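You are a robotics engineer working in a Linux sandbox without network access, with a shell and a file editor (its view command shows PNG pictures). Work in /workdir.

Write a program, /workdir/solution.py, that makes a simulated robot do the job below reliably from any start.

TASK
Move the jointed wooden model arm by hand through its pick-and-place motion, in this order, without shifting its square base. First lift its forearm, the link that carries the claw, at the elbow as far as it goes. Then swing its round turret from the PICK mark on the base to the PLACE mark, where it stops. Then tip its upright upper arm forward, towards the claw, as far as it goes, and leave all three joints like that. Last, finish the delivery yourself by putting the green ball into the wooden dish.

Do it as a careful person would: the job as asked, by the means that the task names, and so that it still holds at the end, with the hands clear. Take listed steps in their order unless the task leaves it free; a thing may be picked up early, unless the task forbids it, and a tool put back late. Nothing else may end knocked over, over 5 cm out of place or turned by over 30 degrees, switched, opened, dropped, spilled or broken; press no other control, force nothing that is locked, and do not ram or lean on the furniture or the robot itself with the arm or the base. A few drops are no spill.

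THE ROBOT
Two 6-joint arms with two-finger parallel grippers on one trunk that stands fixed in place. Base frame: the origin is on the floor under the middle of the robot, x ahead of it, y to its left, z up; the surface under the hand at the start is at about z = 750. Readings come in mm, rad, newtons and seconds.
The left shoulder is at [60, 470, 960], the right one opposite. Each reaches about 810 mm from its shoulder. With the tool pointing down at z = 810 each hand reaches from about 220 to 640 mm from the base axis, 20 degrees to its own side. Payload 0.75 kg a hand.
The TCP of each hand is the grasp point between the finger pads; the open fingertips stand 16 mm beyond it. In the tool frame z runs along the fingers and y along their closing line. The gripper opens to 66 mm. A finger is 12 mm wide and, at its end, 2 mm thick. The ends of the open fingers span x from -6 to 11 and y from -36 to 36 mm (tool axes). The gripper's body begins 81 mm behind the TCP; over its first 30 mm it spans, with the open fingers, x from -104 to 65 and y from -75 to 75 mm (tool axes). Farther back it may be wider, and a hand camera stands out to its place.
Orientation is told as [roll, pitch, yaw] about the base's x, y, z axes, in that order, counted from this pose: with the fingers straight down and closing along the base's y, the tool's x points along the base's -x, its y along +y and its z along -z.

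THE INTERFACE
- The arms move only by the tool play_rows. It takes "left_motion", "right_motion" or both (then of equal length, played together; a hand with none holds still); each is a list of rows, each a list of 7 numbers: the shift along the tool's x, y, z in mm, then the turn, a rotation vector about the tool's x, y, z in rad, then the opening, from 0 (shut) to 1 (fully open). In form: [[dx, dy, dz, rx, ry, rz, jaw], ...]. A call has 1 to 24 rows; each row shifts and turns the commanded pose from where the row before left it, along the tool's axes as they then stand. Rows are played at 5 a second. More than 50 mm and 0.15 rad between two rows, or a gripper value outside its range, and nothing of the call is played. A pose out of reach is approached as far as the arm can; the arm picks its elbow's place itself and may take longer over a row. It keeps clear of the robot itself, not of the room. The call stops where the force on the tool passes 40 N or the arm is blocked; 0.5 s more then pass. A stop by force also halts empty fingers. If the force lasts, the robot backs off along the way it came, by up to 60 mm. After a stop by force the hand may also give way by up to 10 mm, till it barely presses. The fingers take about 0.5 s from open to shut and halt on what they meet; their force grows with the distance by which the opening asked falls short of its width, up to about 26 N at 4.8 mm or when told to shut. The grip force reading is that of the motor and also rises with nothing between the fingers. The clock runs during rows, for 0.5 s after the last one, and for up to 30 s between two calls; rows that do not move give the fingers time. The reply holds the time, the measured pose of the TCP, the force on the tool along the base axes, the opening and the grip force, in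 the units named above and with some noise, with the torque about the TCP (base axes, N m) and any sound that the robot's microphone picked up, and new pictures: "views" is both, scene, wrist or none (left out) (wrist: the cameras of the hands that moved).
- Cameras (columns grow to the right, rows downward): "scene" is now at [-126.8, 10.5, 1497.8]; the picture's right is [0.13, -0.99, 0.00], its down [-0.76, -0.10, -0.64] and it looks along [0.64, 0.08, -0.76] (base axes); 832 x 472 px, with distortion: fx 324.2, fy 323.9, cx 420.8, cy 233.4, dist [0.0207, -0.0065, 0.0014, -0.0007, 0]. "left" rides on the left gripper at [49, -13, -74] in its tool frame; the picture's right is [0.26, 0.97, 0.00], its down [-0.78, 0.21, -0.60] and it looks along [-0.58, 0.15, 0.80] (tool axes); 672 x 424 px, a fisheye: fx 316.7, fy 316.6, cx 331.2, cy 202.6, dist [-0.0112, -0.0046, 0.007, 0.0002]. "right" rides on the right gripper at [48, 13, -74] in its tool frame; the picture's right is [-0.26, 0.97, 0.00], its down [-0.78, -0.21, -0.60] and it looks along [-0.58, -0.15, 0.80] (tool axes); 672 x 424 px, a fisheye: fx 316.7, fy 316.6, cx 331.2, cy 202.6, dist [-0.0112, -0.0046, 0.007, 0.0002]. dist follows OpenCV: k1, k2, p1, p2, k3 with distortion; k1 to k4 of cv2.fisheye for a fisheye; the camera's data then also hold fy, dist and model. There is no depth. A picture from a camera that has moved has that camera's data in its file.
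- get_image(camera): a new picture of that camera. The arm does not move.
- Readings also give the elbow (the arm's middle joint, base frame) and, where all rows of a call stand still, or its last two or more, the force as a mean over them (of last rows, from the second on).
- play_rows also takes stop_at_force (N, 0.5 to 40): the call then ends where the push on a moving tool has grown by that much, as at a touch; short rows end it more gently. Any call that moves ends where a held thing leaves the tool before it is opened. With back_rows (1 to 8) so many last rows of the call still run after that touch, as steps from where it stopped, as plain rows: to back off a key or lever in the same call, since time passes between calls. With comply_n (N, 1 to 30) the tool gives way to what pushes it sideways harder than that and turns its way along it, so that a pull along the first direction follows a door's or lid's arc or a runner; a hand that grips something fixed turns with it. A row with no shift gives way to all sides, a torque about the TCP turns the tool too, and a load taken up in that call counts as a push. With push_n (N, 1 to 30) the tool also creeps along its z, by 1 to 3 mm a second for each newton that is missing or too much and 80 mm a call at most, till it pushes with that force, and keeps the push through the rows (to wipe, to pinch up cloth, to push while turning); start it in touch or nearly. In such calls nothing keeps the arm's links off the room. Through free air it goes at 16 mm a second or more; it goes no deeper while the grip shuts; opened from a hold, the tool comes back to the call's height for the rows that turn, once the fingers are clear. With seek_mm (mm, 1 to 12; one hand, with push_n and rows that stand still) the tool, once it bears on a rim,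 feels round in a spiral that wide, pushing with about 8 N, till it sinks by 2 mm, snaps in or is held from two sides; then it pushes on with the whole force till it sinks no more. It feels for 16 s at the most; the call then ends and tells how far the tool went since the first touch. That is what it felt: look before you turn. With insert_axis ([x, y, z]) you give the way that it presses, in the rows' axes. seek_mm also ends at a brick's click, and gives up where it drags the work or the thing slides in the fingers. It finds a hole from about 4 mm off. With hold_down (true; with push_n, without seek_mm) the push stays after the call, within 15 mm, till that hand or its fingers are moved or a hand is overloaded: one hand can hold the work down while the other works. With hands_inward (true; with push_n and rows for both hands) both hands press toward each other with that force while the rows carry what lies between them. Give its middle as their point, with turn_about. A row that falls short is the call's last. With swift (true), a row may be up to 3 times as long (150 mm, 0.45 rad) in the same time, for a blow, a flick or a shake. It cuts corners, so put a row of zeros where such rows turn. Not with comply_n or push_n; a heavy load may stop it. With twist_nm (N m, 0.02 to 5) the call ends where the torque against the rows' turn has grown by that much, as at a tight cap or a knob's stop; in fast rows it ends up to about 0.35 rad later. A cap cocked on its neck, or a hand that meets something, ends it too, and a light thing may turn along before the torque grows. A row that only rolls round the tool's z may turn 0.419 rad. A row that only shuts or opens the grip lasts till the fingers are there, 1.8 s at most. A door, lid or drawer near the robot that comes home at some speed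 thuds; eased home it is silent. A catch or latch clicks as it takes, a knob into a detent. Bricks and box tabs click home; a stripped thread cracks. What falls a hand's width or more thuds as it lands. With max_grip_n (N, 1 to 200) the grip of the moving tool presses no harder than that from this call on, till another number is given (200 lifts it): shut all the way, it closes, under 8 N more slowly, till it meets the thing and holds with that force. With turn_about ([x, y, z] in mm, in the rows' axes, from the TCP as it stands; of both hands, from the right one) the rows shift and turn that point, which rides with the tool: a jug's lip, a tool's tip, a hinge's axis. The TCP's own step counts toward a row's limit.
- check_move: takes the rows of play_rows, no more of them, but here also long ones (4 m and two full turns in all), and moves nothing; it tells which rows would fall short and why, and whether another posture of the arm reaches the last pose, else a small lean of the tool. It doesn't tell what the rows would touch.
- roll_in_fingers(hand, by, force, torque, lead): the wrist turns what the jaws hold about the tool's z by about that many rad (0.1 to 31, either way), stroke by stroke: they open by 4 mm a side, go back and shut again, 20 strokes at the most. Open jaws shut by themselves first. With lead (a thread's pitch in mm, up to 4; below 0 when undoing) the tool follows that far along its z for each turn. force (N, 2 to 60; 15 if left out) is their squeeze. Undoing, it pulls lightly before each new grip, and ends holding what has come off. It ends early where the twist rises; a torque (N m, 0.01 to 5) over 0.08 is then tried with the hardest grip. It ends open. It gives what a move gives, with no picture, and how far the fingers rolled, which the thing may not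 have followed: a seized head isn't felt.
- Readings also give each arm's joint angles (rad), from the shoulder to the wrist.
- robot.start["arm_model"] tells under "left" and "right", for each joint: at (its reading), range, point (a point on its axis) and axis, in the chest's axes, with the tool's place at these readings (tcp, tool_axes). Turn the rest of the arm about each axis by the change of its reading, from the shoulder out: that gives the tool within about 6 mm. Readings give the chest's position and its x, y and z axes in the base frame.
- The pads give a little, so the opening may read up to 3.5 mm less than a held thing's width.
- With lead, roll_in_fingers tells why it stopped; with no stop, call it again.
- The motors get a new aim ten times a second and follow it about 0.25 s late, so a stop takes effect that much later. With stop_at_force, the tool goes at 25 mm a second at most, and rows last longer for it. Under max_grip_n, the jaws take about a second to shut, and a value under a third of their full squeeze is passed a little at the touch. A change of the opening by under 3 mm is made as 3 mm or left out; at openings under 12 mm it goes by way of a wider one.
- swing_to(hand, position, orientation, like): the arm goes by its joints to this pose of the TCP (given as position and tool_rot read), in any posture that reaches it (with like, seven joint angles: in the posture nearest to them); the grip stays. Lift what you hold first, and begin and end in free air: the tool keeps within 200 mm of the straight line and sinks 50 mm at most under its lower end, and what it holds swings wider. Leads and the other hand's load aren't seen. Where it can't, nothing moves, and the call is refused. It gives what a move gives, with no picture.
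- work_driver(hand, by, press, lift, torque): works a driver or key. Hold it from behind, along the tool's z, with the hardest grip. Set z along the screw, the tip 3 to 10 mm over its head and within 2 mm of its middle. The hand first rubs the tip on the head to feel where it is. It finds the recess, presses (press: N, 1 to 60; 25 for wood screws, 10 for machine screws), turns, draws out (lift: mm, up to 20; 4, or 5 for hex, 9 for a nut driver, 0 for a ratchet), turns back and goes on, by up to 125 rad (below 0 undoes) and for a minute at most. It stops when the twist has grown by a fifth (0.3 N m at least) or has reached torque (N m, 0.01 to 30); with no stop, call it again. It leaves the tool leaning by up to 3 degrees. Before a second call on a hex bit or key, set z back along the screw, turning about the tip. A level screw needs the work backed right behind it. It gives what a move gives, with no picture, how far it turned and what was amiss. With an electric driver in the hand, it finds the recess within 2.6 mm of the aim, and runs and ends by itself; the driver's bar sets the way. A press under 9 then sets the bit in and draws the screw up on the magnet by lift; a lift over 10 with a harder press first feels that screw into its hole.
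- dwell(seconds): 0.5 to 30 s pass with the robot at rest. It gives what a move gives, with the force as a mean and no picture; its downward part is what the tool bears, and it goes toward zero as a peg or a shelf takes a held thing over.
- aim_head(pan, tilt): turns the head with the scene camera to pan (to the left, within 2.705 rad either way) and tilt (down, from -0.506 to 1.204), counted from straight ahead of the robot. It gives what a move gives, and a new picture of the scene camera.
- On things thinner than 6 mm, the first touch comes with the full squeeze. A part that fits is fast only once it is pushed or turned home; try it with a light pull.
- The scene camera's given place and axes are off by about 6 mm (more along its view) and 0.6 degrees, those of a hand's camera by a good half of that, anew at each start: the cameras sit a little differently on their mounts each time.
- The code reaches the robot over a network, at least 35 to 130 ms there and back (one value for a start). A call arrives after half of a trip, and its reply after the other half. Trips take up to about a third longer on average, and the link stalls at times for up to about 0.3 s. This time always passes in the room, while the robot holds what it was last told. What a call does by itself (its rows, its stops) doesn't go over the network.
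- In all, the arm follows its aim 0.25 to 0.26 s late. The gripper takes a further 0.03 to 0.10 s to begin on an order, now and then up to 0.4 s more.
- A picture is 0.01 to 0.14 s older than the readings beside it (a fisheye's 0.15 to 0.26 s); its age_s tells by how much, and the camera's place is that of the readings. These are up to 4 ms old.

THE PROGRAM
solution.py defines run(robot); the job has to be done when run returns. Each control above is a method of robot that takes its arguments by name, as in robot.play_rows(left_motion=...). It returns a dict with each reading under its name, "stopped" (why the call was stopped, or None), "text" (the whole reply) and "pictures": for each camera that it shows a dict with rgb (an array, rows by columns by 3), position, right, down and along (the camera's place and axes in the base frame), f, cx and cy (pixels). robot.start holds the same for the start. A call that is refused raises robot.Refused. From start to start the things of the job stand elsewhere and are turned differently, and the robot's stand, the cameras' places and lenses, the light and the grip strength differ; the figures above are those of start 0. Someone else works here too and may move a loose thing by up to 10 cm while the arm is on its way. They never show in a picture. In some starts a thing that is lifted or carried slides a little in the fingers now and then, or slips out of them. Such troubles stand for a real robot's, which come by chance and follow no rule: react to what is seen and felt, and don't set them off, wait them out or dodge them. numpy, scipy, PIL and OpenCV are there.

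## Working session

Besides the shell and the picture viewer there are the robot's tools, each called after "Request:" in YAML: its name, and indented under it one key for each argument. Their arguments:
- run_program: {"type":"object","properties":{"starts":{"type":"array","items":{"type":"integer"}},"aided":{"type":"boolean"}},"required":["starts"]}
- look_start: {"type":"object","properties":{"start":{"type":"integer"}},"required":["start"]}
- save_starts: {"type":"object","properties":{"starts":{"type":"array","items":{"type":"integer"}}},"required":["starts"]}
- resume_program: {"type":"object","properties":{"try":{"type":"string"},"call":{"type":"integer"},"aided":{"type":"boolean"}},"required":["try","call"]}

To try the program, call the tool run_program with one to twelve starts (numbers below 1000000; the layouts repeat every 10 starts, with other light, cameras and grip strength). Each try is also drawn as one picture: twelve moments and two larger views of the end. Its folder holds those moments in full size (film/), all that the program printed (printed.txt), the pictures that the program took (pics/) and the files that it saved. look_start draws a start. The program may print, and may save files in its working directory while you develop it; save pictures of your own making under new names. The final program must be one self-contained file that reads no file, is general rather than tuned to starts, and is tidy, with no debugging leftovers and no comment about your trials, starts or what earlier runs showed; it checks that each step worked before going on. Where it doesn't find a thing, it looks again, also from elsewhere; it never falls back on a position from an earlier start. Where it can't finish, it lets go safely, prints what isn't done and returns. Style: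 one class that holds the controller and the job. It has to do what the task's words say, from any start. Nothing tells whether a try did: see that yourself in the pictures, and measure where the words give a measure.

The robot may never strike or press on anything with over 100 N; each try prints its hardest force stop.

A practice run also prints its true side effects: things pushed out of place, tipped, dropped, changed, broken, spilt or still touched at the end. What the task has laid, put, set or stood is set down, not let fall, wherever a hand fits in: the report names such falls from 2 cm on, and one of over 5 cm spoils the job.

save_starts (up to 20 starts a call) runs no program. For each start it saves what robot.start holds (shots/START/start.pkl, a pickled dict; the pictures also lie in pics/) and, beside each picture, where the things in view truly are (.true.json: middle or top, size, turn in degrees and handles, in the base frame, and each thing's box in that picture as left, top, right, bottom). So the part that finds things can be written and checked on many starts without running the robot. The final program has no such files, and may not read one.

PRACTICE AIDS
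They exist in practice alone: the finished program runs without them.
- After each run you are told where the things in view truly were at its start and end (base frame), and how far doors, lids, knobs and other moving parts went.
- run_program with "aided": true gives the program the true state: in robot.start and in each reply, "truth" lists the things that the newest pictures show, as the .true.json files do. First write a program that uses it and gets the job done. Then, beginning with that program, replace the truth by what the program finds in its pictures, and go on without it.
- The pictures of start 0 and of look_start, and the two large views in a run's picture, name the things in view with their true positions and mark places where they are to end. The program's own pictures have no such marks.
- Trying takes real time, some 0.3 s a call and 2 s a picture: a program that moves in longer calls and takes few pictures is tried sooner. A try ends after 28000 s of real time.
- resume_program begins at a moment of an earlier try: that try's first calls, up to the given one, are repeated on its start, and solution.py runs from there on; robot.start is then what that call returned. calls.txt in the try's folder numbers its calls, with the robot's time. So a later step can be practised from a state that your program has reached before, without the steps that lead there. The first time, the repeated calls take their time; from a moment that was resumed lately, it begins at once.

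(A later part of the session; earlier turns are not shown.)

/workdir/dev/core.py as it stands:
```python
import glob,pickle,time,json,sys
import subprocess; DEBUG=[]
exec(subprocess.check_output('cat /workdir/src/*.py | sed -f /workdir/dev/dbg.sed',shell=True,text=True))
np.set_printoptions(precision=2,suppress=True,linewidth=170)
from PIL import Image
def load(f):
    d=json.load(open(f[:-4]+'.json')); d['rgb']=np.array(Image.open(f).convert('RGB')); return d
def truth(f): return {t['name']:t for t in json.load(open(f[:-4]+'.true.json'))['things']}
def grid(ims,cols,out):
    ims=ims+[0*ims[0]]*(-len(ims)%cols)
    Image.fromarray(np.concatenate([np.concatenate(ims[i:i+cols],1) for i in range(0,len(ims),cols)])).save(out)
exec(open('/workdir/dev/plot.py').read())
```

```bash
cd /workdir && sed -n 1,520p solution.py
```

```text
"""Move the wooden model arm through its pick-and-place motion, then put the green ball in the dish.

The left hand pinches the model's forearm across its edges and leads it along each joint's arc.
The wrist supplies the torque, so the light base is hardly pushed. The right hand carries the ball.
Lengths are in mm. The robot's joints are in rad, every other angle is in degrees.
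"""
import warnings
from types import SimpleNamespace

import cv2
import numpy as np
from scipy.optimize import least_squares
from scipy.spatial.transform import Rotation

TABLE_Z = 750.0
UP = np.array([0.0, 0.0, 1.0])


# ---------------------------------------------------------------------------------- geometry

def unit(v):
    v = np.asarray(v, float)
    return v / (np.linalg.norm(v, axis=-1, keepdims=True) + 1e-12)


def pose(position=(0, 0, 0), turn=(0, 0, 0)):
    """A 4 x 4 pose from a position and a rotation vector in degrees or a rotation matrix."""
    turn = np.asarray(turn, float)
    result = np.eye(4)
    result[:3, :3] = turn if turn.ndim == 2 else cv2.Rodrigues(np.radians(turn))[0]
    result[:3, 3] = position
    return result


def inverse(t):
    return pose(-t[:3, 3] @ t[:3, :3], t[:3, :3].T)


def apply(t, points):
    return np.asarray(points, float) @ t[:3, :3].T + t[:3, 3]


def turn_of(t):
    """The rotation vector of a pose, in degrees."""
    return np.degrees(Rotation.from_matrix(t[:3, :3]).as_rotvec())


def difference(a, b):
    """The shift and the turn, along the fixed axes, that take pose b to pose a."""
    return np.r_[a[:3, 3] - b[:3, 3], turn_of(a[:3, :3] @ b[:3, :3].T)]


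def displaced(t, change):
    return pose(t[:3, 3] + change[:3], pose(turn=change[3:6])[:3, :3] @ t[:3, :3])


def tool_pose(position, fingers, camera_side):
    """The tool pose with the fingers along one direction and the camera towards another."""
    z = unit(fingers)
    x = unit(camera_side - z * (z @ camera_side))
    return pose(position, np.c_[x, np.cross(z, x), z])


def circle(count):
    angles = np.linspace(0, 2 * np.pi, count, endpoint=False)
    return np.c_[np.cos(angles), np.sin(angles)]


def hull(points):
    return cv2.convexHull(np.asarray(points, np.float32), returnPoints=False).ravel()


# -------------------------------------------------------------------------------- the robot's arms

MOVING = [0, 1, 3, 4, 5, 6]                  # the six joints among the seven readings
FINGERS_DOWN = np.diag([-1.0, 1.0, -1.0])    # the tool's axes at zero roll, pitch and yaw
# Friction and sag: how far the command leads each joint while it turns backwards and forwards,
# how that grows with each mm of the gripper's lever about the joint, and how far it may differ.
LEAD = np.array([[-3.5, -12, -7.5, -6, -4.5, -4], [4, 8, 12, 6.5, 3.5, 4]]) * 1e-3
LEAD_PER_LEVER = np.array([[0, 70, 22, 110, 80, 0], [0, 24, 35, 110, 40, 0]]) * 1e-6
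LEAD_RANGE = np.array([6, 14, 12, 8, 8, 0]) * 1e-3
JOINT_STIFFNESS = 170e3                      # N mm for each rad
OPENING = 66.0
# The outline of the open fingers as the right hand's camera sees them, in the tool's frame.
FINGER_OUTLINE = np.array([
    [[14.7, -50.7, -20.6], [7.2, -33.0, 18.1], [-2.7, -32.5, 17.3], [-15.3, -36.3, -15.2]],
    [[-22.4, 38.6, -41.6], [-2.5, 33.2, 17.3], [7.5, 33.5, 18.2], [18.0, 57.6, -35.3]]])


def describe_arm(start, name):
    """An arm's kinematics, with room for its command and for what is learnt about its errors."""
    model = start["arm_model"][name]
    chest = pose(start["chest position"], np.transpose(start["chest axes"]))
    tool_axes = Rotation.from_matrix(chest[:3, :3] @ np.transpose(model["tool_axes"])).as_matrix()
    return SimpleNamespace(
        name=name, at=np.array(model["at"])[MOVING], limits=np.array(model["range"])[MOVING].T,
        points=apply(chest, model["point"])[MOVING], axes=unit(model["axis"])[MOVING] @ chest[:3, :3].T,
        tool=pose(apply(chest, model["tcp"]), tool_axes),
        fingers=FINGER_OUTLINE if name == "right" else FINGER_OUTLINE[:, ::-1] * (1, -1, 1),
        command=None, jaw=1.0, lead=np.zeros((2, 6)), offsets=np.zeros(6), mount=np.zeros(6),
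        mount_guess=np.zeros(6), mount_spread=np.repeat([3.5, 0.4], 3))


def forward(arm, joints, with_slopes=False):
    """The tool's pose at these joint angles, and if asked how it shifts and turns with each."""
    turns = Rotation.from_rotvec(arm.axes * (joints - arm.at)[:, None]).as_matrix()
    chain, axes, points = np.eye(4), [], []
    for axis, point, turn in zip(arm.axes, arm.points, turns):
        axes.append(chain[:3, :3] @ axis)
        points.append(apply(chain, point))
        chain = chain @ pose(point - turn @ point, turn)
    tool = chain @ arm.tool
    if not with_slopes:
        return tool
    return tool, np.c_[np.cross(axes, tool[:3, 3] - points), np.degrees(axes)].T


def leads(arm, joints, press=0.0):
    """The leads that turn the joints backwards and forwards while the tool presses down with so many N."""
    tool, slopes = forward(arm, joints, with_slopes=True)
    levers = slopes[2] + np.cross(np.radians(slopes[3:].T), -130 * tool[:3, 2])[:, 2]
    return LEAD + LEAD_PER_LEVER * levers + arm.lead - press * slopes[2] / JOINT_STIFFNESS


def solve(arm, goal, joints):
    """The joint angles near the given ones that put the tool at the goal, or None."""
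    weights = np.array([1, 1, 1, 3, 3, 3])
    for _ in range(60):
        tool, slopes = forward(arm, joints, with_slopes=True)
        error, slopes = weights * difference(goal, tool), weights[:, None] * slopes
        if np.linalg.norm(error) < 0.02:
            return joints
        step = np.linalg.solve(slopes.T @ slopes + 4 * np.eye(6), slopes.T @ error)
        joints = joints + step * min(1, 0.3 / np.abs(step).max())
    return None


def plan_line(arm, joints, goal, pace):
    """Joint angles along a straight way to the goal, `pace` mm apart, or None if there is no such way.

    The last joint rolls the way round that keeps it inside its range.
    """
    start = forward(arm, joints)
    shift, axis = goal[:3, 3] - start[:3, 3], np.cross(start[:3, 2], goal[:3, 2])
    angle = np.degrees(np.arctan2(np.linalg.norm(axis), start[:3, 2] @ goal[:3, 2]))
    change = np.r_[shift, axis * angle / (np.linalg.norm(axis) + 1e-12)]
    count = int(max(np.linalg.norm(shift), 3.5 * angle) / pace) + 1
    path = [joints]
    for target in [displaced(start, change * (i + 1) / count) for i in range(count)] + [goal]:
        path.append(solve(arm, target, path[-1]))
        if path[-1] is None:
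            return None
    path = np.delete(path, -2, axis=0)
    roll = np.clip((path[-1, 5] + np.pi) % (2 * np.pi) - np.pi, *(0.98 * arm.limits[:, 5]))
    path[:, 5] = np.linspace(joints[5], roll, count + 1)
    if (path[1:] < arm.limits[0] + 0.03).any() or (path[1:] > arm.limits[1] - 0.03).any():
        return None
    rows = max(count, int(np.ceil(abs(roll - joints[5]) / (0.007 * pace))))
    return np.transpose([np.interp(np.linspace(0, count, rows + 1), np.arange(count + 1), q) for q in path.T])[1:]


# ---------------------------------------------------------------------------------- pictures

def read_picture(data):
    """A picture with its lens, its camera's pose as read, and maps of what each pixel looks like."""
    rgb = cv2.GaussianBlur(data["rgb"].astype(np.float32), (0, 0), 0.7)
    brightness = rgb.mean(2)
    grey = rgb[brightness >= np.median(brightness)]
    cast = np.median(grey / grey.mean(1, keepdims=True), axis=0)
    red, green, blue = np.moveaxis(rgb / np.clip(cast, 0.85, 1.15), 2, 0)
    total = red + green + blue + 30
    axes = Rotation.from_matrix(np.c_[data["right"], data["down"], data["along"]]).as_matrix()
    return SimpleNamespace(
        rgb=rgb, camera=pose(data["position"], axes), hidden=np.zeros_like(brightness),
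        focus=np.array([data["f"], data.get("fy", data["f"])]), centre=np.array([data["cx"], data["cy"]]),
        dist=np.array(data.get("dist", np.zeros(5)), float), fisheye=data.get("model") == "fisheye",
        wood=np.clip((red - blue) / total / 0.2, 0.15, 1.15),
        green=np.clip((green - np.maximum(red, blue)) / total / 0.15, 0.1, 1.1),
        dark=-np.log(brightness + 10))


def project(picture, camera, points):
    """The pixels at which a camera at this pose sees the points."""
    x, y, z = np.moveaxis((np.asarray(points, float) - camera[:3, 3]) @ camera[:3, :3], -1, 0)
    k = picture.dist
    if picture.fisheye:
        radius = np.hypot(x, y) + 1e-9
        angle = np.arctan2(radius, z)
        scale = angle * np.polyval(np.r_[k[3::-1], 1], np.minimum(angle, 1.3) ** 2) / radius
        u, v = x * scale, y * scale
    else:
        x, y = x / np.maximum(z, 1), y / np.maximum(z, 1)
        r2 = x * x + y * y
        scale = np.polyval([k[4], k[1], k[0], 1], np.minimum(r2, 2.5))
        u = x * scale + 2 * k[2] * x * y + k[3] * (r2 + 2 * x * x)
        v = y * scale + 2 * k[3] * x * y + k[2] * (r2 + 2 * y * y)
    return np.stack([u, v], -1) * picture.focus + picture.centre


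def sample(image, pixels):
    pixels = np.asarray(pixels, np.float32)
    return cv2.remap(image, pixels[..., 0], pixels[..., 1], cv2.INTER_LINEAR)


def find_edges(picture, inside, pixels, normals, reach):
    """How far along each normal the map `inside` drops, and whether it does so clearly."""
    offsets = np.arange(-reach - 4, reach + 4.1, 0.5)
    line = pixels[:, None] + offsets[:, None] * normals[:, None]
    level, colour = sample(inside, line), sample(picture.rgb, line)
    drop = level[:, :-8] - level[:, 8:]
    contrast = np.linalg.norm(colour[:, 5:-3] - colour[:, 3:-5], axis=2)
    offsets, rows = offsets[4:-4], np.arange(len(pixels))
    score = drop * (1 - 0.4 * np.abs(offsets) / (reach + 2))
    best = 4 + score[:, 4:-4].argmax(1)
    peak = (contrast * (np.abs(np.arange(len(offsets)) - best[:, None]) <= 3)).argmax(1).clip(1)
    before, at, after = (contrast[rows, peak + i] for i in (-1, 0, 1))
    fraction = np.clip(0.5 * (before - after) / np.minimum(before - 2 * at + after, -1e-6), -1, 1)
    return offsets[peak] + 0.5 * fraction, drop[rows, best] > 0.3


def fit_outline(picture, inside, outline, spread, reach, hidden, tolerance=1.2):
    """Lay an outline on the picture's edges by changing its parameters, which start at zero.

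    outline(x) gives a function from parameters to the pixels of the points that make the outline
    at x, and their outward normals. spread is how uncertain each parameter is, and reach how many
    pixels the outline may be off. The result tells the share of the outline that lies on an edge.
    """
    x, prior = np.zeros(len(spread)), 1 / np.asarray(spread, float) ** 2
    height, width = inside.shape
    for reach in [r for r in (40, 30, 24, 18, 12, 8, 5) if r <= reach] + [4, 3, 3, 3]:
        pixels_at, normals = outline(x)
        pixels = pixels_at(x)
        seen = ((pixels > 4) & (pixels < (width - 5, height - 5))).all(1)
        if seen.any():
            seen &= sample(hidden, pixels[None])[0] < 0.5
        if seen.sum() < 12:
            return SimpleNamespace(x=x, share=0.0, count=0, information=np.diag(prior))
        offsets, clear = find_edges(picture, inside, pixels, normals, reach)
        edges, scale = pixels + offsets[:, None] * normals, max(0.6, reach / 6)
        error = -offsets
        slopes = np.array([((pixels_at(x + 0.01 * d) - pixels) * normals).sum(1) / 0.01 for d in np.eye(len(x))])
        for _ in range(4):
            weight = (seen & clear) / (1 + (error / scale) ** 2) ** (1 if reach > 4 else 2) / (2.5 * scale) ** 2
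            information = (slopes * weight) @ slopes.T
            x = x - np.linalg.solve(information + np.diag(prior), slopes @ (weight * error) + prior * x)
            error = ((pixels_at(x) - edges) * normals).sum(1)
    count = int((seen & clear & (np.abs(error) < tolerance)).sum())
    return SimpleNamespace(x=x, share=count / seen.sum(), count=count, information=information)


def normals_of(tangents):
    return unit(tangents[:, ::-1] * (1, -1))


# -------------------------------------------------------------------------------- the wooden model
# Its frame stands on the table under the middle of the base, x towards PICK and z up. Its state is
# x, y, z and yaw of that frame, then the turret's swing, the upper arm's lean and the forearm's lift.

SWING, LEAN, LIFT = 0, 1, 2
REST_ANGLES = np.array([0.0, 5.0, 22.0])
STOP_ANGLES = np.array([90.0, 30.0, 50.0])
BASE_SIDE, BASE_TOP = 200.0, 24.0


def base_pose(state):
    return pose(state[:3], (0, 0, state[3]))


def link_poses(angles):
    """The base, the turret, the upper arm and the forearm in the model's frame."""
    turret = pose(turn=(0, 0, -angles[SWING]))
    upper_arm = turret @ pose((0, 0, 80), (0, angles[LEAN], 0))
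    return np.array([np.eye(4), turret, upper_arm, upper_arm @ pose((0, 0, 110), (0, 10 - angles[LIFT], 0))])


def build_model():
    """The parts as prisms: their faces, and points on their edges with the two faces that meet there."""
    def rounded(corners, radius, count=16):
        return (np.array(corners)[:, None] + radius * circle(count)).reshape(-1, 2)

    corner = BASE_SIDE / 2 - 6
    prisms = [  # link, axis, section, extent along the axis
        (0, 2, rounded(corner * np.array([(-1, -1), (1, -1), (1, 1), (-1, 1)]), 6), (3, BASE_TOP)),
        (1, 2, rounded([(0, 0)], 45, 24), (25, 31)),
        (1, 2, rounded([(-34, 0)], 6, 12), (31, 81)),
        (1, 1, np.r_[rounded([(0, 80)], 16), [(-16, 31), (16, 31)]], (-18, 18)),
        (2, 1, rounded([(0, 0), (0, 110)], 11), (-11.2, 11.2)),
        (3, 1, rounded([(0, 0), (135, 0)], 9.1), (-5, 5)),
        (3, 1, np.array([(115, 17), (132, 31), (196, -46), (179, -60)]), (-24, 24))]
    solids, marks = [], []
    for number, (link, axis, section, (low, high)) in enumerate(prisms):
        section = section[hull(section)].astype(float)
        sides = np.roll(section, -1, 0) - section
        normals, corners = (np.insert(v, axis, 0, axis=1) for v in (normals_of(sides), section))
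        sides, along = np.insert(sides, axis, 0, axis=1), np.eye(3)[axis]
        solids.append((link, np.r_[normals, [along, -along]], np.r_[(normals * corners).sum(1), high, -low]))
        if number == len(prisms) - 1:   # the claw's box only hides things
            break
        for i, (start, side, normal) in enumerate(zip(corners, sides, normals)):
            for origin, edge, other in ((start + low * along, side, -along), (start + high * along, side, along),
                                        (start + low * along, (high - low) * along, normals[i - 1])):
                count = max(1, int(np.linalg.norm(edge) / 4))
                marks += [(link, origin + (k + 0.5) / count * edge, unit(edge), normal, other) for k in range(count)]
    links, points, *directions = map(np.array, zip(*marks))
    return SimpleNamespace(solids=solids, links=links, points=points, directions=directions)


def model_points(model, angles, chosen):
    frames = link_poses(angles)[model.links[chosen]]
    return np.einsum("nij,nj->ni", frames[:, :3, :3], model.points[chosen]) + frames[:, :3, 3]


def model_silhouette(model, angles, eye):
    """Which edge points lie on the model's silhouette as seen from the eye, and the way out at each."""
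    frames = link_poses(angles)
    rays = model_points(model, angles, slice(None)) - eye
    along, first, second = (np.einsum("nij,nj->ni", frames[model.links, :3, :3], d) for d in model.directions)
    chosen = np.flatnonzero((rays * first).sum(1) * (rays * second).sum(1) < 0)
    out = unit(np.cross(rays[chosen], along[chosen]))
    out *= np.sign((out * (first + second)[chosen]).sum(1))[:, None]
    free = np.ones(len(chosen), bool)
    for link, normals, limits in model.solids:
        room = limits - normals @ apply(inverse(frames[link]), eye)
        for beside in (0.002, 0.01):
            rate = (unit(rays[chosen]) + beside * out) @ frames[link, :3, :3] @ normals.T + 1e-12
            free &= np.where(rate < 0, room / rate, 0).max(1) >= np.where(rate > 0, room / rate, 1e9).min(1)
    return chosen[free], along[chosen[free]], out[free]


def fit_model(picture, model, base, angles, spread, reach):
    """Fit the base's pose (a shift and a turn in its own frame) and the three angles to a picture."""
    def camera_at(x):
        return inverse(base @ pose(x[:3], x[3:6])) @ picture.camera

    def outline(x):
        eye = camera_at(x)
        chosen, along, out = model_silhouette(model, angles + x[6:], eye[:3, 3])
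        points = model_points(model, angles + x[6:], chosen)
        pixels = project(picture, eye, points)
        normals = normals_of(project(picture, eye, points + 0.1 * along) - pixels)
        normals *= np.sign(((project(picture, eye, points + out) - pixels) * normals).sum(1))[:, None]
        return lambda y: project(picture, camera_at(y), model_points(model, angles + y[6:], chosen)), normals

    fit = fit_outline(picture, picture.wood, outline, spread, reach, picture.hidden)
    fit.base, fit.angles = base @ pose(fit.x[:3], fit.x[3:6]), angles + fit.x[6:]
    return fit


def plan_view(picture, inside, height, cell):
    """A map resampled on a level plane in front of the robot, and the place of each of its cells."""
    places = np.stack(np.meshgrid(np.arange(180, 850, cell), np.arange(-650, 650, cell), [height]), -1)[:, :, 0]
    return sample(inside, project(picture, picture.camera, places)), places


def best_places(score, places, count, apart):
    """The places of the highest peaks of a score, with their cells."""
    score = score.copy()
    for _ in range(count):
        cell = np.unravel_index(score.argmax(), score.shape)
        yield places[cell], cell
        score[np.linalg.norm(places - places[cell], axis=2) < apart] = -np.inf


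def contrast_kernel(distance, inner, outer):
    """A filter that takes the mean within `inner` less the mean of a ring from `outer` on."""
    core, ring = distance <= inner, (distance >= outer) & (distance <= 1.25 * outer)
    return (core / core.sum() - ring / ring.sum()).astype(np.float32)


def find_model(picture, model):
    """The state of the model at rest from a picture of the whole table, or None."""
    wood, places = plan_view(picture, picture.wood, TABLE_Z + BASE_TOP, 5.0)
    grid = np.stack(np.meshgrid(*[np.arange(-200, 201, 5.0)] * 2, [0]), -1)[:, :, 0]
    yaws = np.arange(0, 90, 10)
    scores = np.array([
        cv2.filter2D(wood, -1, contrast_kernel(np.abs(apply(pose(turn=(0, 0, -yaw)), grid)).max(2), 95, 110))
        for yaw in yaws])
    fits = [fit_model(picture, model, pose((*place[:2], TABLE_Z), (0, 0, yaw)), REST_ANGLES,
                      (10, 10, 3, 0.6, 0.6, 6, 3, 3, 5), 8)
            for place, cell in best_places(scores.max(0), places, 3, 120)
            for yaw in yaws[scores[:, cell[0], cell[1]].argmax()] + np.array([-180, -90, 0, 90])]
    best = max(fits, key=lambda fit: fit.share)
    return np.r_[best.base[:2, 3], TABLE_Z, turn_of(best.base)[2], best.angles] if best.share > 0.6 else None



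def likely_bases(picture, model, base, angles):
    """The poses of the base, around this one, that put most of the model on wood in a picture."""
    frames = link_poses(angles)[model.links, :3, :3]
    inwards = -np.einsum("nij,nj->ni", frames, unit(model.directions[1] + model.directions[2]))
    points = (model_points(model, angles, slice(None)) + 4 * inwards)[::3]
    wood = cv2.blur(np.where(picture.hidden > 0.5, np.float32(0.6), np.minimum(picture.wood, 0.9)), (15, 15))
    steps = np.arange(-120, 121, 10)
    places = np.stack(np.meshgrid(steps, steps, [0]), -1)[:, :, 0]
    turns = [base @ pose(turn=(0, 0, yaw)) for yaw in range(-32, 33, 8)]
    scores = np.array([
        sample(wood, project(picture, picture.camera, apply(turn, points) + places.reshape(-1, 1, 3))).mean(1)
        for turn in turns]).reshape(len(turns), len(steps), len(steps))
    return [pose(place) @ turns[scores[:, cell[0], cell[1]].argmax()]
            for place, cell in best_places(scores.max(0), places, 3, 35)]


def match_model(picture, model, base, guesses, wide):
    """The best fit to a close picture near this base and one of the guessed angles, or None.

    If so asked, or if the fit is poor, the camera may be some degrees off and the base elsewhere.
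    """
    def best_of(starts, spread):
        fits = [fit_model(picture, model, start, angles, spread, reach) for start, angles, reach in starts]
        return max(fits, key=lambda fit: fit.count)

    fit = best_of([(base, a, reach) for a in guesses for reach in (8, 18, 30)], (8, 8, 8, 2, 2, 2, 4, 4, 4))
    if wide or fit.share < 0.7:
        camera = picture.camera
        turns = [camera @ pose(turn=(a, b, 0)) @ inverse(camera) for a in (-5, 0, 5) for b in (-5, 0, 5)]
        starts = [(base, a) for a in guesses]
        starts += [(other, guesses[0]) for other in likely_bases(picture, model, base, guesses[0])]
        fit = best_of([(fit.base, fit.angles, 8)] + [(turn @ start, a, 18) for turn in turns for start, a in starts],
                      (15, 15, 15, 3, 3, 3, 4, 4, 4))
    fit = best_of([(fit.base, fit.angles, 5)], (15, 15, 15, 4, 4, 4, 10, 10, 10))   # forget the guess
    return fit if fit.share >= 0.55 and fit.count >= 50 else None

# ------------------------------------------------------------------------------- hand and eye
# The joints read some degrees wrong and the hand cameras sit a little off their given places.

def camera_pose(arm, picture, offsets, mount):
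    """Where a hand camera truly was when it took the picture."""
    return forward(arm, picture.joints + offsets) @ pose(mount[:3]) @ picture.on_tool @ pose(turn=mount[3:])


def fit_fingers(arm, picture):
    """Fit the camera's shift on its mount to the outline of the open fingers."""
    sides = np.diff(arm.fingers, axis=1)
    points = (arm.fingers[:, :-1] + np.linspace(0.12, 0.88, 10)[:, None, None, None] * sides).reshape(-1, 3)
    ahead = points + 0.01 * np.tile(sides.reshape(-1, 3), (10, 1))

    def outline(x):
        tangents = project(picture, picture.on_tool, ahead - x) - project(picture, picture.on_tool, points - x)
        return lambda y: project(picture, picture.on_tool, points - y), normals_of(tangents)

    return fit_outline(picture, picture.dark, outline, (4, 4, 4), 30, np.zeros_like(picture.dark))


def hidden_pixels(arm, picture, gap):
    """Where the fingers and the rim of the lens hide the room."""
    mask = np.ones(picture.dark.shape, np.float32)
    cv2.circle(mask, picture.centre.astype(int).tolist(), 335, 0, -1)
    for finger in arm.fingers:
        side = np.sign(finger[0, 1])
        root = np.array([(30, 45, -50), (25, 75, -50), (-40, 75, -60), (-40, 38, -60)]) * (1, side, 1)
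        points = np.r_[finger, root] - (0, side * (OPENING - gap) / 2, 0)
        pixels = project(picture, picture.on_tool, points - arm.mount[:3])
        cv2.fillConvexPoly(mask, pixels[hull(pixels)].astype(np.int32), 1)
    return cv2.dilate(mask, np.ones((11, 11), np.uint8))


def describe_view(picture, fit, stage):
    """What a fit of the model tells about the hand and the model, with the weight that it deserves."""
    scatter = np.diag(np.repeat([0.4, 0.1, 0.3], 3) ** 2)
    covariance = np.linalg.inv(fit.information + 1e-4 * np.eye(9)) + scatter
    return SimpleNamespace(
        joints=picture.joints, on_tool=picture.on_tool, stage=stage, camera=inverse(fit.base) @ picture.camera,
        angles=fit.angles, weights=np.linalg.cholesky(np.linalg.inv(covariance)).T)


def adjust(arm, views, stages):
    """Set the arm's joint offsets, its camera mount and the model's states to explain all views best.

    A stage is a time in which the model stands still. It has the change expected since the stage
    before and how uncertain that is.
    """
    expected = np.concatenate([np.zeros(6), arm.mount_guess] + [stage.change for stage in stages])
    spread = np.concatenate([np.full(6, np.radians(2)), arm.mount_spread] + [stage.spread for stage in stages])

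    def unpack(z):
        x = expected + z * spread
        return x[:6], x[6:12], np.cumsum(x[12:].reshape(-1, 7), axis=0)

    def residuals(z):
        offsets, mount, states = unpack(z)
        errors = [z]
        for view in views:
            state = states[view.stage]
            miss = view.camera @ inverse(camera_pose(arm, view, offsets, mount)) @ base_pose(state)
            errors.append(view.weights @ np.r_[miss[:3, 3], turn_of(miss), state[4:] - view.angles])
        return np.concatenate(errors)

    changes = np.diff([np.zeros(7)] + [stage.state for stage in stages], axis=0)
    known = (np.r_[arm.offsets, arm.mount, changes.ravel()] - expected) / spread
    best = least_squares(residuals, known, loss="soft_l1", f_scale=2, ftol=1e-4, max_nfev=25)
    arm.offsets, arm.mount, states = unpack(best.x)
    for stage, state in zip(stages, states):
        stage.state = state

# ------------------------------------------------------------------------- the ball and the dish
# The ball's place is its middle. The dish's place is the middle of a ball that lies in it.

def round_thing(name, colour, height, profile):
    """A thing that is round about the vertical, from pairs of a radius and a height above its place."""
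    points = np.concatenate([np.c_[radius * circle(96), np.full(96, z)] for radius, z in profile])
    return SimpleNamespace(name=name, colour=colour, z=TABLE_Z + height, points=points,
                           radius=points[:, 0].max(), top=points[:, 2].max())


BALL = round_thing("green ball", "green", 16.5, 16.5 * circle(64))
DISH = round_thing("wooden dish", "wood", 20.5, [(41, -20.5), (50, 6.5), (49.5, 8.5)])
BALL_GRIP = np.array([2.0, 0.0, 8.0])   # where the ball is held, in the tool's frame
# Points on the fingers, the camera and the body of the open gripper.
GRIPPER = np.array([(x, y, z) for xs, half, z in (((-6, 11), 36, 16), ((-15, 20), 52, -20), ((-20, 35), 70, -55),
                                                  ((-104, -20, 65), 75, -75), ((-104, -20, 65), 75, -130))
                    for x in xs for y in np.linspace(-half, half, 7)])


def fit_round(picture, thing, place, hidden):
    """Fit the place and the slant of a round thing to a picture."""
    def pixels_of(x, points):
        return project(picture, picture.camera, apply(pose(place + x[:3], (*x[3:], 0)), points))

    def outline(x):
        points = thing.points[hull(pixels_of(x, thing.points))]
```

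```bash
cd /workdir && sed -n 520,1010p solution.py
```

```text
        points = thing.points[hull(pixels_of(x, thing.points))]
        pixels = pixels_of(x, points)
        return lambda y: pixels_of(y, points), normals_of(np.roll(pixels, -1, 0) - np.roll(pixels, 1, 0))

    spread = (20, 20, 12, 3, 3) if picture.fisheye else (20, 20, 2, 0.5, 0.5)
    width = np.ptp(pixels_of(np.zeros(5), thing.points), axis=0).max()
    fit = fit_outline(picture, getattr(picture, thing.colour), outline, spread, width / 4, hidden,
                      tolerance=max(1.2, width / 70))
    fit.place = place + fit.x[:3]
    return fit


def find_round(picture, thing):
    """The place of the patch that has the thing's colour, size and outline, or None."""
    colour, places = plan_view(picture, getattr(picture, thing.colour), thing.z, 3.0)
    distance = np.hypot(*np.meshgrid(*[np.arange(-120, 121, 3.0)] * 2))
    score = cv2.filter2D(colour, -1, contrast_kernel(distance, thing.radius, thing.radius + 20))
    hidden = picture.hidden
    if thing is DISH:   # the ball may stand before its rim
        hidden = np.maximum(hidden, cv2.dilate(np.float32(picture.green > 0.6), np.ones((7, 7), np.uint8)))
    best, found = 0.38, None
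    for place, cell in best_places(score, places, 4, 2 * thing.radius):
        fit = fit_round(picture, thing, place, hidden)
        if score[cell] * fit.share > best and fit.count >= 16 and abs(fit.place[2] - thing.z) < 25:
            best, found = score[cell] * fit.share, fit.place
    return found


def locate(things, pictures):
    """The places of round things, from as many of the pictures as it takes to have seen them all."""
    places = {}
    for picture in pictures:
        for thing in things:
            place = find_round(picture, thing)
            if place is not None:
                places[thing.name] = place
        if len(places) == len(things):
            return [places[thing.name] for thing in things]
    raise RuntimeError(f"the {next(t.name for t in things if t.name not in places)} is not to be seen")


def clearance(points, model, state, dish=None):
    """About how far the points keep from the table, the wooden model and, if given, the dish."""
    distances = [points[:, 2] - TABLE_Z + 8]
    for link, normals, limits in model.solids:
        frame = base_pose(state) @ link_poses(state[4:])[link]
        distances.append((apply(inverse(frame), points) @ normals.T - limits).max(1) - (10 if link else 0))
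    if dish is not None:
        beside = np.linalg.norm(points[:, :2] - dish[:2], axis=1) - DISH.radius - 2
        distances.append(np.maximum(beside, points[:, 2] - DISH.z - DISH.top))
    return np.min(distances)

# ------------------------------------------------------------------------------------ the job

JOINT_STEPS = {LIFT: "lift the forearm", SWING: "swing the turret to PLACE", LEAN: "tip the upper arm forward"}
BALL_STEP = "put the green ball into the dish"
# How each joint is led: the grip in N, then its strokes. A stroke has the degrees beyond their stops
# to which the joints are aimed, the degrees a row, the wrist's lifting roll and the N of downward press.
# The turret turns lightly, so a light grip that lets the forearm settle between the pads will do.
GRIPS = {LIFT: 200, SWING: 2, LEAN: 200}
STROKES = {LIFT: [({LIFT: 1.2}, 1.5, 3.8, 0.5)],
           SWING: [({SWING: 1.8}, 2.0, 0.0, 0.0)],
           LEAN: [({LEAN: 0.8}, 1.0, 0.0, 2.0), ({LIFT: 1.0}, 0.5, 3.3, 1.0)]}
STOP_TOLERANCES = {LIFT: 1.5, SWING: 2.5, LEAN: 1.5}
FOREARM_GRIP = np.array([88.0, 6.0, 0.0])    # where the forearm is pinched, in its own frame
SIDEWAYS_POSTURE = np.array([1.0, 0.5, 1.8, 1.2, -1.0, 2.2])
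PARKING = {"left": (300, 420, 1100), "right": (230, -330, 1080)}
HEAD_AIMS = [(0.0, 0.95), (0.4, 0.85), (-0.4, 0.85), (0.0, 0.75)]
CARRY_HEIGHT = 42.0                          # just clears the rim of the dish


class Delivery:
    """The controller of both arms and the job. A step that cannot be done raises RuntimeError."""

    def __init__(self, robot):
        self.robot, self.readings = robot, dict(robot.start)
        self.left, self.right = (describe_arm(robot.start, name) for name in ("left", "right"))
        for arm in (self.left, self.right):
            arm.command = self.read_pose(arm)
        self.model, self.views, self.stages, self.stops = build_model(), [], [], STOP_ANGLES.copy()
        self.ball = self.dish = self.trouble = None

    # ---- reading and moving

    def call(self, control, **arguments):
        try:
            reply = getattr(self.robot, control)(**arguments)
        except self.robot.Refused as refusal:
            raise RuntimeError(f"{control} was refused: {refusal}") from refusal
        self.readings.update(reply)
        return reply

    def read_pose(self, arm):
        turn = Rotation.from_euler("xyz", self.readings[f"{arm.name}_tool_rot"]).as_matrix()
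        return pose(self.readings[f"{arm.name}_position"], turn @ FINGERS_DOWN)

    def joints(self, arm):
        """The joint angles that go with the tool's pose as read."""
        angles = np.array(self.readings[f"{arm.name}_joint angles"])[MOVING]
        solved = solve(arm, self.read_pose(arm), angles)
        return angles if solved is None else solved

    def tool(self, arm):
        """Where the tool truly is, as far as the arm's errors are known."""
        return forward(arm, self.joints(arm) + arm.offsets)

    def gap(self, arm):
        return self.readings[f"{arm.name}_finger_gap"]

    def play(self, arm, commands, **options):
        """Command these poses, one a row."""
        rows = []
        for command in commands:
            change = difference(command, arm.command)
            count = int(max(np.linalg.norm(change[:3]) / 48, np.linalg.norm(change[3:]) / 8.4)) + 1
            for _ in range(count):
                axes = arm.command[:3, :3]
                rows.append([*change[:3] @ axes / count, *np.radians(change[3:]) @ axes / count, arm.jaw])
                arm.command = displaced(arm.command, change / count)
        for first in range(0, len(rows), 24):
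            options[f"{arm.name}_motion"] = np.array(rows[first:first + 24]).tolist()
            reply = self.call("play_rows", **options)
            if reply["stopped"] or "out of reach" in reply["text"]:
                self.rest(arm)
                raise RuntimeError(f"the {arm.name} hand was stopped: {reply['stopped'] or 'out of reach'}")

    def rest(self, arm):
        """Command the arm to where it stands. After a stop this is the only way to know the command."""
        joints = self.joints(arm)
        self.swing(arm, joints + leads(arm, joints).mean(0))

    def swing(self, arm, joints):
        arm.command = forward(arm, joints)
        with warnings.catch_warnings():
            warnings.simplefilter("ignore")   # roll and yaw are one and the same for a level tool
            orientation = Rotation.from_matrix(arm.command[:3, :3] @ FINGERS_DOWN).as_euler("xyz")
        self.call("swing_to", hand=arm.name, position=arm.command[:3, 3].tolist(),
                  orientation=orientation.tolist(), like=np.insert(joints, 2, 0).tolist())

    def set_gap(self, arm, gap, force=200):
        arm.jaw = gap / OPENING
        self.play(arm, [arm.command] * 2, max_grip_n=force)

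    def follow(self, arm, path, learn=0.0, press=0.0):
        """Go along true joint angles. The command leads each joint by its friction, which may be learnt."""
        last = self.joints(arm)
        edges, commanded = leads(arm, last, press), solve(arm, arm.command, last)
        share = 0.5 if commanded is None else np.clip((commanded - last - edges[0]) / (edges[1] - edges[0]), 0, 1)
        commands = []
        for joints in np.array(path) - arm.offsets:
            moving = np.array([joints < last - 1e-3, joints > last + 1e-3])
            share, edges = np.where(moving.any(0), moving[1], share), leads(arm, joints, press)
            commands.append(forward(arm, joints + edges[0] + share * (edges[1] - edges[0])))
            last = np.where(moving.any(0), joints, last)
        self.play(arm, commands)
        arm.lead = np.clip(arm.lead + learn * moving * (last - self.joints(arm)), -LEAD_RANGE, LEAD_RANGE)

    def move(self, arm, goal, pace=20.0, learn=0.5):
        """Go straight to a true pose through free air, at `pace` mm a row."""
        path = plan_line(arm, self.joints(arm) + arm.offsets, goal, pace)
        if path is None:
            raise RuntimeError(f"the {arm.name} hand cannot reach {goal[:3, 3].round()}")
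        self.follow(arm, path, learn if len(path) > 2 else 0.0)

    def distance(self, arm, goal):
        return np.linalg.norm(self.tool(arm)[:3, 3] - goal[:3, 3])

    def park(self, arm):
        """Draw a hand in and to its side, fingers down."""
        inward = self.tool(arm)
        inward[0, 3] = min(inward[0, 3], PARKING[arm.name][0])
        self.move(arm, inward, pace=30)
        self.move(arm, pose(PARKING[arm.name], FINGERS_DOWN), pace=30)
        self.rest(arm)

    # ---- looking

    def picture(self, camera):
        return read_picture(self.call("get_image", camera=camera)["pictures"][camera])

    def hand_picture(self, arm):
        """A picture from a hand camera. The first that shows the open fingers well tells how the camera sits."""
        self.call("dwell", seconds=0.7)   # the picture is older than the readings
        picture = self.picture(arm.name)
        picture.joints, picture.on_tool = self.joints(arm), inverse(self.read_pose(arm)) @ picture.camera
        if not arm.mount_guess.any() and self.gap(arm) > OPENING - 1:
            fit = fit_fingers(arm, picture)
            if fit.share > 0.6:
                arm.mount_guess[:3], arm.mount[:3], arm.mount_spread[:3] = fit.x, fit.x, (2.0, 0.7, 0.7)
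        picture.camera = camera_pose(arm, picture, arm.offsets, arm.mount)
        picture.hidden = hidden_pixels(arm, picture, self.gap(arm))
        return picture

    def head_pictures(self):
        """Pictures from the head camera, which turns to a new aim for each further one."""
        yield self.picture("scene")
        for pan, tilt in HEAD_AIMS:
            self.call("aim_head", pan=pan, tilt=tilt)
            self.call("dwell", seconds=0.5)
            yield self.picture("scene")

    # ---- the wooden model

    @property
    def state(self):
        return self.stages[-1].state

    def begin_stage(self, change, spread):
        state = change + (self.state if self.stages else 0)
        self.stages.append(SimpleNamespace(state=state, change=change, spread=np.array(spread, float)))

    def viewpoint(self, swing, back, height, ahead, pitch=0, roll=0):
        """A tool pose that faces the side of the model's arm as it stands at this swing."""
        side = base_pose(self.state) @ pose((0, 0, 0), (0, 0, -swing)) @ pose((ahead, 0, height), (-pitch, 0, 0))
        return side @ tool_pose((0, -back, 0), (0, 1, 0), UP) @ pose(turn=(0, 0, roll))

    def observe(self, viewpoint, guesses=()):
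        """Look at the model from a viewpoint, or else from farther off, and refine all that is known."""
        base = base_pose(self.state)
        for back, roll in ((0, 0), (25, 25), (50, -25), (50, 50)):
            self.move(self.left, viewpoint @ pose((0, 0, -back), (0, 0, roll)))
            picture = self.hand_picture(self.left)
            fit = match_model(picture, self.model, base, [self.state[4:], *guesses], wide=len(self.views) < 2)
            if fit is not None:
                break
        else:
            raise RuntimeError("the hand camera does not make out the wooden model")
        change = difference(fit.base, base)
        if self.views and np.linalg.norm(change[:2]) > 12:   # someone has moved the model
            self.begin_stage(np.r_[change[:2], 0, change[5], 0, 0, 0], (10, 10, 0.3, 5, 1, 1, 1))
        self.views.append(describe_view(picture, fit, len(self.stages) - 1))
        adjust(self.left, self.views, self.stages)

    def locate_model(self):
        for picture in self.head_pictures():
            state = find_model(picture, self.model)
            if state is not None:
                return state
        raise RuntimeError("the wooden model is not to be seen")

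    def survey_model(self):
        """Find the model, then learn the left arm's errors by looking at it from along the hand's way."""
        self.begin_stage(self.locate_model(), (15, 15, 3, 2, 3, 3, 4))
        joints = solve(self.left, self.viewpoint(0, 130, 230, 20, pitch=15), SIDEWAYS_POSTURE)
        if joints is None:
            raise RuntimeError("the wooden model is out of reach")
        self.swing(self.left, joints)
        tour = [(0, 130, 190, 20, 15), (0, 80, 200, 40), (0, 80, 200, 60, 0, 90), (45, 90, 200, 30, 0, 60),
                (90, 90, 200, 20), (90, 130, 220, 0, 10), (45, 110, 200, 0, 10)]
        for place in tour:
            self.observe(self.viewpoint(*place))

    def grip_pose(self, angles, back=0.0, up=0.0, roll=0.0):
        """The tool pose that pinches the forearm, drawn back, raised or rolled the way it lifts."""
        hand = tool_pose(FOREARM_GRIP - (0, back, 0), (0, 1, 0), np.array([-1.0, 0, 0])) @ pose(turn=(0, 0, -roll))
        return pose((0, 0, up)) @ base_pose(self.state) @ link_poses(angles)[3] @ hand

    def pinch_forearm(self, force):
        """Take the forearm by its edges. Coming from above leaves the arm soft in the vertical."""
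        angles = self.state[4:]
        goal = self.grip_pose(angles, up=-0.3)
        self.move(self.left, self.grip_pose(angles, back=110, up=6))
        for _ in range(3):
            self.move(self.left, self.grip_pose(angles, back=35, up=4), pace=15)
            self.move(self.left, goal, pace=8, learn=0.8)
            if self.distance(self.left, goal) < 2.2:
                break
        self.set_gap(self.left, 30)
        self.set_gap(self.left, 0, force)
        if not 10 < self.gap(self.left) < 22:
            raise RuntimeError("the fingers do not get hold of the forearm")

    def lead_joint(self, joint):
        """Lead the pinched forearm along one joint's arc to its stop."""
        arm, angles = self.left, self.state[4:]
        hold = inverse(self.grip_pose(angles)) @ self.tool(arm)
        hold[1, 3] = 0   # the pinch has drawn the forearm to the middle between the fingers
        for overruns, pace, roll, press in STROKES[joint]:
            end = np.array([STOP_ANGLES[j] + overruns[j] if j in overruns else a for j, a in enumerate(angles)])
            path = [self.joints(arm) + arm.offsets]
            for between in np.linspace(angles, end, int(np.abs(end - angles).max() / pace) + 2):
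                path.append(solve(arm, self.grip_pose(between, roll=roll) @ hold, path[-1]))
                if path[-1] is None:
                    raise RuntimeError("the left hand cannot follow the joint")
            self.follow(arm, path[1:], press=press)
            angles = end

    def release_forearm(self):
        """Take the load off the hand, open it and draw it back."""
        joints = self.joints(self.left)
        self.play(self.left, [forward(self.left, joints + leads(self.left, joints).mean(0))])
        self.set_gap(self.left, OPENING)
        self.move(self.left, self.tool(self.left) @ pose((0, 0, -110)), pace=15)

    def check_model(self, joint, expected):
        """Measure the model anew after the hand has worked on a joint."""
        before = self.state[4:]
        spread = np.where(np.arange(3) == joint, 15, 4)
        self.begin_stage(np.r_[np.zeros(4), expected - before], (1.5, 1.5, 0.3, 0.7, *spread))
        guesses = np.linspace(before, expected, int(np.abs(expected - before).max() / 7) + 2)[:-1]
        for place in [(120, 215, 30), (130, 200, 30, 35)]:
            self.observe(self.viewpoint(expected[SWING], *place), guesses)

    def angles_at_hand(self, joint):
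        """The model's angles if this joint has gone as far as the left hand."""
        options = np.tile(self.state[4:], (40, 1))
        options[:, joint] = np.linspace(self.state[4 + joint], STOP_ANGLES[joint], 40)
        return min(options, key=lambda angles: self.distance(self.left, self.grip_pose(angles)))

    def work_joint(self, joint):
        """Lead a joint to its stop, let go and measure where it has got to."""
        shortfall = STOP_ANGLES[joint] - self.state[4 + joint]
        try:
            self.pinch_forearm(GRIPS[joint])
            self.lead_joint(joint)
            led = True
        except RuntimeError as error:
            self.trouble, led = error, False
        expected = self.angles_at_hand(joint)
        self.release_forearm()
        self.check_model(joint, expected)
        if led and shortfall < 4 and abs(STOP_ANGLES[joint] - self.state[4 + joint] - shortfall) < 0.7:
            self.stops[joint] = self.state[4 + joint]   # this is as far as it goes

    def joints_to_do(self):
        """The joints, in the task's order, that have not been seen at their stops."""
        return [joint for joint in JOINT_STEPS
                if not self.stages or self.state[4 + joint] < self.stops[joint] - STOP_TOLERANCES[joint]]

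    def work_model(self):
        """Bring the first joint that is not at its stop there, till none is left."""
        self.survey_model()
        for _ in range(9):
            if self.joints_to_do():
                self.work_joint(self.joints_to_do()[0])
        if self.joints_to_do():
            raise RuntimeError(self.trouble or "a joint does not stay at its stop")

    # ---- the ball

    def ball_pose(self, place, avoid=None):
        """The most upright tool pose within reach that holds the ball at a place and keeps clear of things."""
        shoulder, options = self.right.points[1], []
        for turn in (0, -20, 20, -40, 40, -60, 60):
            outwards = apply(pose(turn=(0, 0, turn)), unit((place - shoulder) * (1, 1, 0)))
            for slant in range(22, 60, 3):
                fingers = np.sin(np.radians(slant)) * outwards - np.cos(np.radians(slant)) * UP
                hand = tool_pose(place, fingers, -outwards) @ pose(-BALL_GRIP)
                points = apply(hand, np.r_[GRIPPER, GRIPPER - (0, 0, 35), GRIPPER - (0, 0, 70)])
                lacking = max(0, 8 - clearance(points, self.model, self.state, avoid))
                too_far = max(0, np.linalg.norm(apply(hand, (0, 0, -200)) - shoulder) - 572)
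                options.append((slant + abs(turn) / 2 + 4 * lacking + 20 * too_far, hand))
        return min(options, key=lambda option: option[0])[1]

    def stand_by(self, place):
        """Bring the right hand low and close in, facing a place, so that it reaches out under things."""
        shoulder = self.right.points[1] * (1, 1, 0)
        self.move(self.right, self.ball_pose(shoulder + 270 * unit(place * (1, 1, 0) - shoulder) + 870 * UP))

    def table_pictures(self):
        """Pictures of the table from the head and then from the empty right hand."""
        yield from self.head_pictures()
        for sideways in (50, -150, -400):
            self.stand_by(np.array([500.0, sideways, TABLE_Z]))
            yield self.hand_picture(self.right)

    def nearby_pictures(self, place, pace):
        """Pictures of what lies around a place, taken without lifting the right hand."""
        yield self.picture("scene")
        back = 90 * unit((self.right.points[1] - place) * (1, 1, 0))
        self.move(self.right, pose(back) @ self.tool(self.right), pace)
        yield self.hand_picture(self.right)
        yield from self.head_pictures()

    def close_in(self, thing, place, pose_for, within, pace):
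        """Go to a pose that goes with a thing's place, and look, till the thing is seen at that place."""
        for _ in range(5):
            self.move(self.right, pose_for(place), pace)
            found = find_round(self.hand_picture(self.right), thing)
            if found is not None and np.linalg.norm(found - place) < within:
                return found
            place = locate([thing], self.nearby_pictures(place, pace))[0] if found is None else found
        raise RuntimeError(f"the hand camera does not make out the {thing.name}")

    def holds_ball(self):
        return self.right.jaw == 0 and abs(self.gap(self.right) - 2 * BALL.radius + 2) < 7

    def pick_ball(self):
        arm = self.right

        def drawn_back(by):
            return lambda place: self.ball_pose(place, avoid=self.dish) @ pose((0, 0, -by))

        for _ in range(3):
            self.ball = self.close_in(BALL, self.ball, drawn_back(70), within=25, pace=20)
            self.set_gap(arm, 54)
            for back, within in ((28, 12), (0, 5)):
                self.move(arm, drawn_back(back)(self.ball), pace=8)
                found = find_round(self.hand_picture(arm), BALL)
                if found is None or np.linalg.norm(found - self.ball) > within:
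                    break
                self.ball = found
            else:
                if self.distance(arm, drawn_back(0)(self.ball)) < 5:
                    self.set_gap(arm, 0)
                    if self.holds_ball():
                        return
            self.withdraw()
        raise RuntimeError("the fingers do not get hold of the ball")

    def carry_to(self, place):
        """The tool pose that holds the ball over a place, as high above the table as it is carried."""
        return self.ball_pose(np.r_[place[:2], self.ball[2] + CARRY_HEIGHT])

    def place_ball(self):
        self.move(self.right, pose((0, 0, CARRY_HEIGHT)) @ self.tool(self.right), pace=7)
        self.dish = self.close_in(DISH, self.dish, self.carry_to, within=12, pace=9)
        if not self.holds_ball():
            raise RuntimeError("the ball has slipped out of the fingers")
        self.move(self.right, self.ball_pose(self.dish + UP), pace=6)
        self.withdraw()

    def withdraw(self):
        """Open the right hand a little, draw it back along its fingers and open it fully."""
        self.set_gap(self.right, max(46, self.gap(self.right)))
        self.move(self.right, self.tool(self.right) @ pose((0, 0, -70)), pace=10)
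        self.set_gap(self.right, OPENING)

    def put_back(self):
        """If the right hand is shut, set down what it holds where it was taken from, and open it."""
        if self.holds_ball():
            self.move(self.right, self.carry_to(self.ball), pace=9)
            self.move(self.right, self.ball_pose(self.ball + UP, avoid=self.dish), pace=6)
            self.withdraw()
        elif self.right.jaw < 1:
            self.set_gap(self.right, OPENING)

    def move_ball(self):
        """Try once to put the ball into the dish, and take the right hand out of the view."""
        self.stand_by(self.ball)
        try:
            self.pick_ball()
            self.place_ball()
        except RuntimeError as error:
            self.trouble = error
            self.put_back()
        hand = self.tool(self.right)
        self.move(self.right, pose((0, 0, max(0, TABLE_Z + 100 - hand[2, 3]))) @ hand)
        self.stand_by(hand[:3, 3])
        self.park(self.right)

    def deliver_ball(self):
        """Move the ball till it is seen in the dish."""
        self.trouble = None
        for tries_left in range(5, -1, -1):
            self.ball, self.dish = locate([BALL, DISH], self.table_pictures())
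            if np.linalg.norm((self.ball - self.dish)[:2]) < DISH.radius - BALL.radius:
                return
            if tries_left:
                self.move_ball()
        raise RuntimeError(self.trouble or "the ball does not stay in the dish")

    # ---- the whole job

    def run(self):
        try:
            for arm in (self.left, self.right):
                self.park(arm)
                self.hand_picture(arm)
            self.work_model()
            self.deliver_ball()
            print("Done: the three joints stand at their stops and the ball lies in the dish.")
        except RuntimeError as error:
            self.let_go()
            steps = [JOINT_STEPS[joint] for joint in self.joints_to_do()] + [BALL_STEP]
            print(f"Not done: {', '.join(steps)} ({error}).")

    def let_go(self):
        try:
            if self.left.jaw < 1:
                self.release_forearm()
            self.put_back()
        except RuntimeError as error:
            print(f"A hand could not be freed: {error}.")


def run(robot):
    Delivery(robot).run()
```

```bash
cd /workdir && cat dev/n1.py && echo ------- && cat dev/n2.py && echo ---- && ls runs | tail -8 && ls runs/026* | head -20 && nproc
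```

```text
exec(open('/workdir/dev/core.py').read())
R={}
for run in sorted(glob.glob('runs/02[0-46]_*')):
    if not glob.glob(run+'/dbg.txt'): continue
    for l in open(run+'/dbg.txt'):
        w=l.split()
        if len(w)>3 and w[2] in('hand','head'):
            d=pickle.load(open(f'{run}/p{int(w[0]):02d}.pkl','rb')); p=read_picture(d['data'])
            if w[2]=='hand': p.joints,p.on_tool,p.camera=d['joints'],d['on_tool'],d['camera']; p.hidden=hidden_pixels(d['arm'],p,d['gap'])
            DEBUG.clear(); r=find_round(p,BALL if w[1]=='g' else DISH); old=r if w[3]=='None' else np.array(l[l.index('[')+1:l.index(']')].split(),float)
            if w[3]=='None': print(run,w[:3],r,np.round(DEBUG,2)[:2,:3].tolist()); continue
            assert r is not None and np.linalg.norm(r-old)<12,(run,l,r)
            t=[x for x in DEBUG if np.linalg.norm(np.array(x[3:])-r)<20]; f=[x[0]*x[1] for x in DEBUG if x not in t and x[2]>=16]
            t=max(t,key=lambda x:x[0]*x[1]); R.setdefault((w[1],w[2]),[]).append((t[0]*t[1],t[2],max(f+[0])))
for k,v in R.items():
    v=np.array(v); print(k,len(v),np.sort(v[:,0])[:5],np.sort(v[:,1])[:4],np.sort(v[:,2])[-4:])
-------
exec(open('/workdir/dev/core.py').read())
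d=pickle.load(open('runs/026_start50/p22.pkl','rb')); arm=d['arm']; ims=[]
for run in sys.argv[1:]:
    fs=sorted(glob.glob(f'runs/{run}/pics/*.png')); R=[f for f in fs if 'right' in f]
    p=read_picture(load(R[1])); p.on_tool=d['on_tool']; arm.mount[:3]=fit_fingers(arm,p).x
    sc=[f for f in fs if 'scene' in f][-2]; f=fs[fs.index(sc)-1]
    p=read_picture(load(f)); p.on_tool=d['on_tool']; p.camera=p.camera@inverse(p.on_tool)@pose(arm.mount[:3])@p.on_tool; p.hidden=hidden_pixels(arm,p,30.4)
    DEBUG.clear(); r=find_round(p,DISH); print(f,r,np.round(DEBUG,2)[:2].tolist())
    im=load(f)['rgb']; px=project(p,p.camera,DISH.points+DEBUG[0][3:]); px=px[hull(px)]
    for q in px: cv2.circle(im,tuple(q.astype(int).tolist()),1,(255,0,0),-1)
    ims+=[im[:230,130:530],np.repeat((p.wood*210).astype(np.uint8)[:230,130:530,None],3,2)]
grid(ims[::2]+ims[1::2],len(ims)//2,'view/m.png')
----
025_start52
025_start53
025_start54
025_start55
025_start56
025_start57
025_start58
026_start50
calls.txt
dbg.txt
film
film.png
log.pkl
p01.pkl
p02.pkl
p03.pkl
p04.pkl
p05.pkl
p06.pkl
p07.pkl
p08.pkl
p09.pkl
p10.pkl
p11.pkl
p12.pkl
p13.pkl
p14.pkl
p15.pkl
2
```

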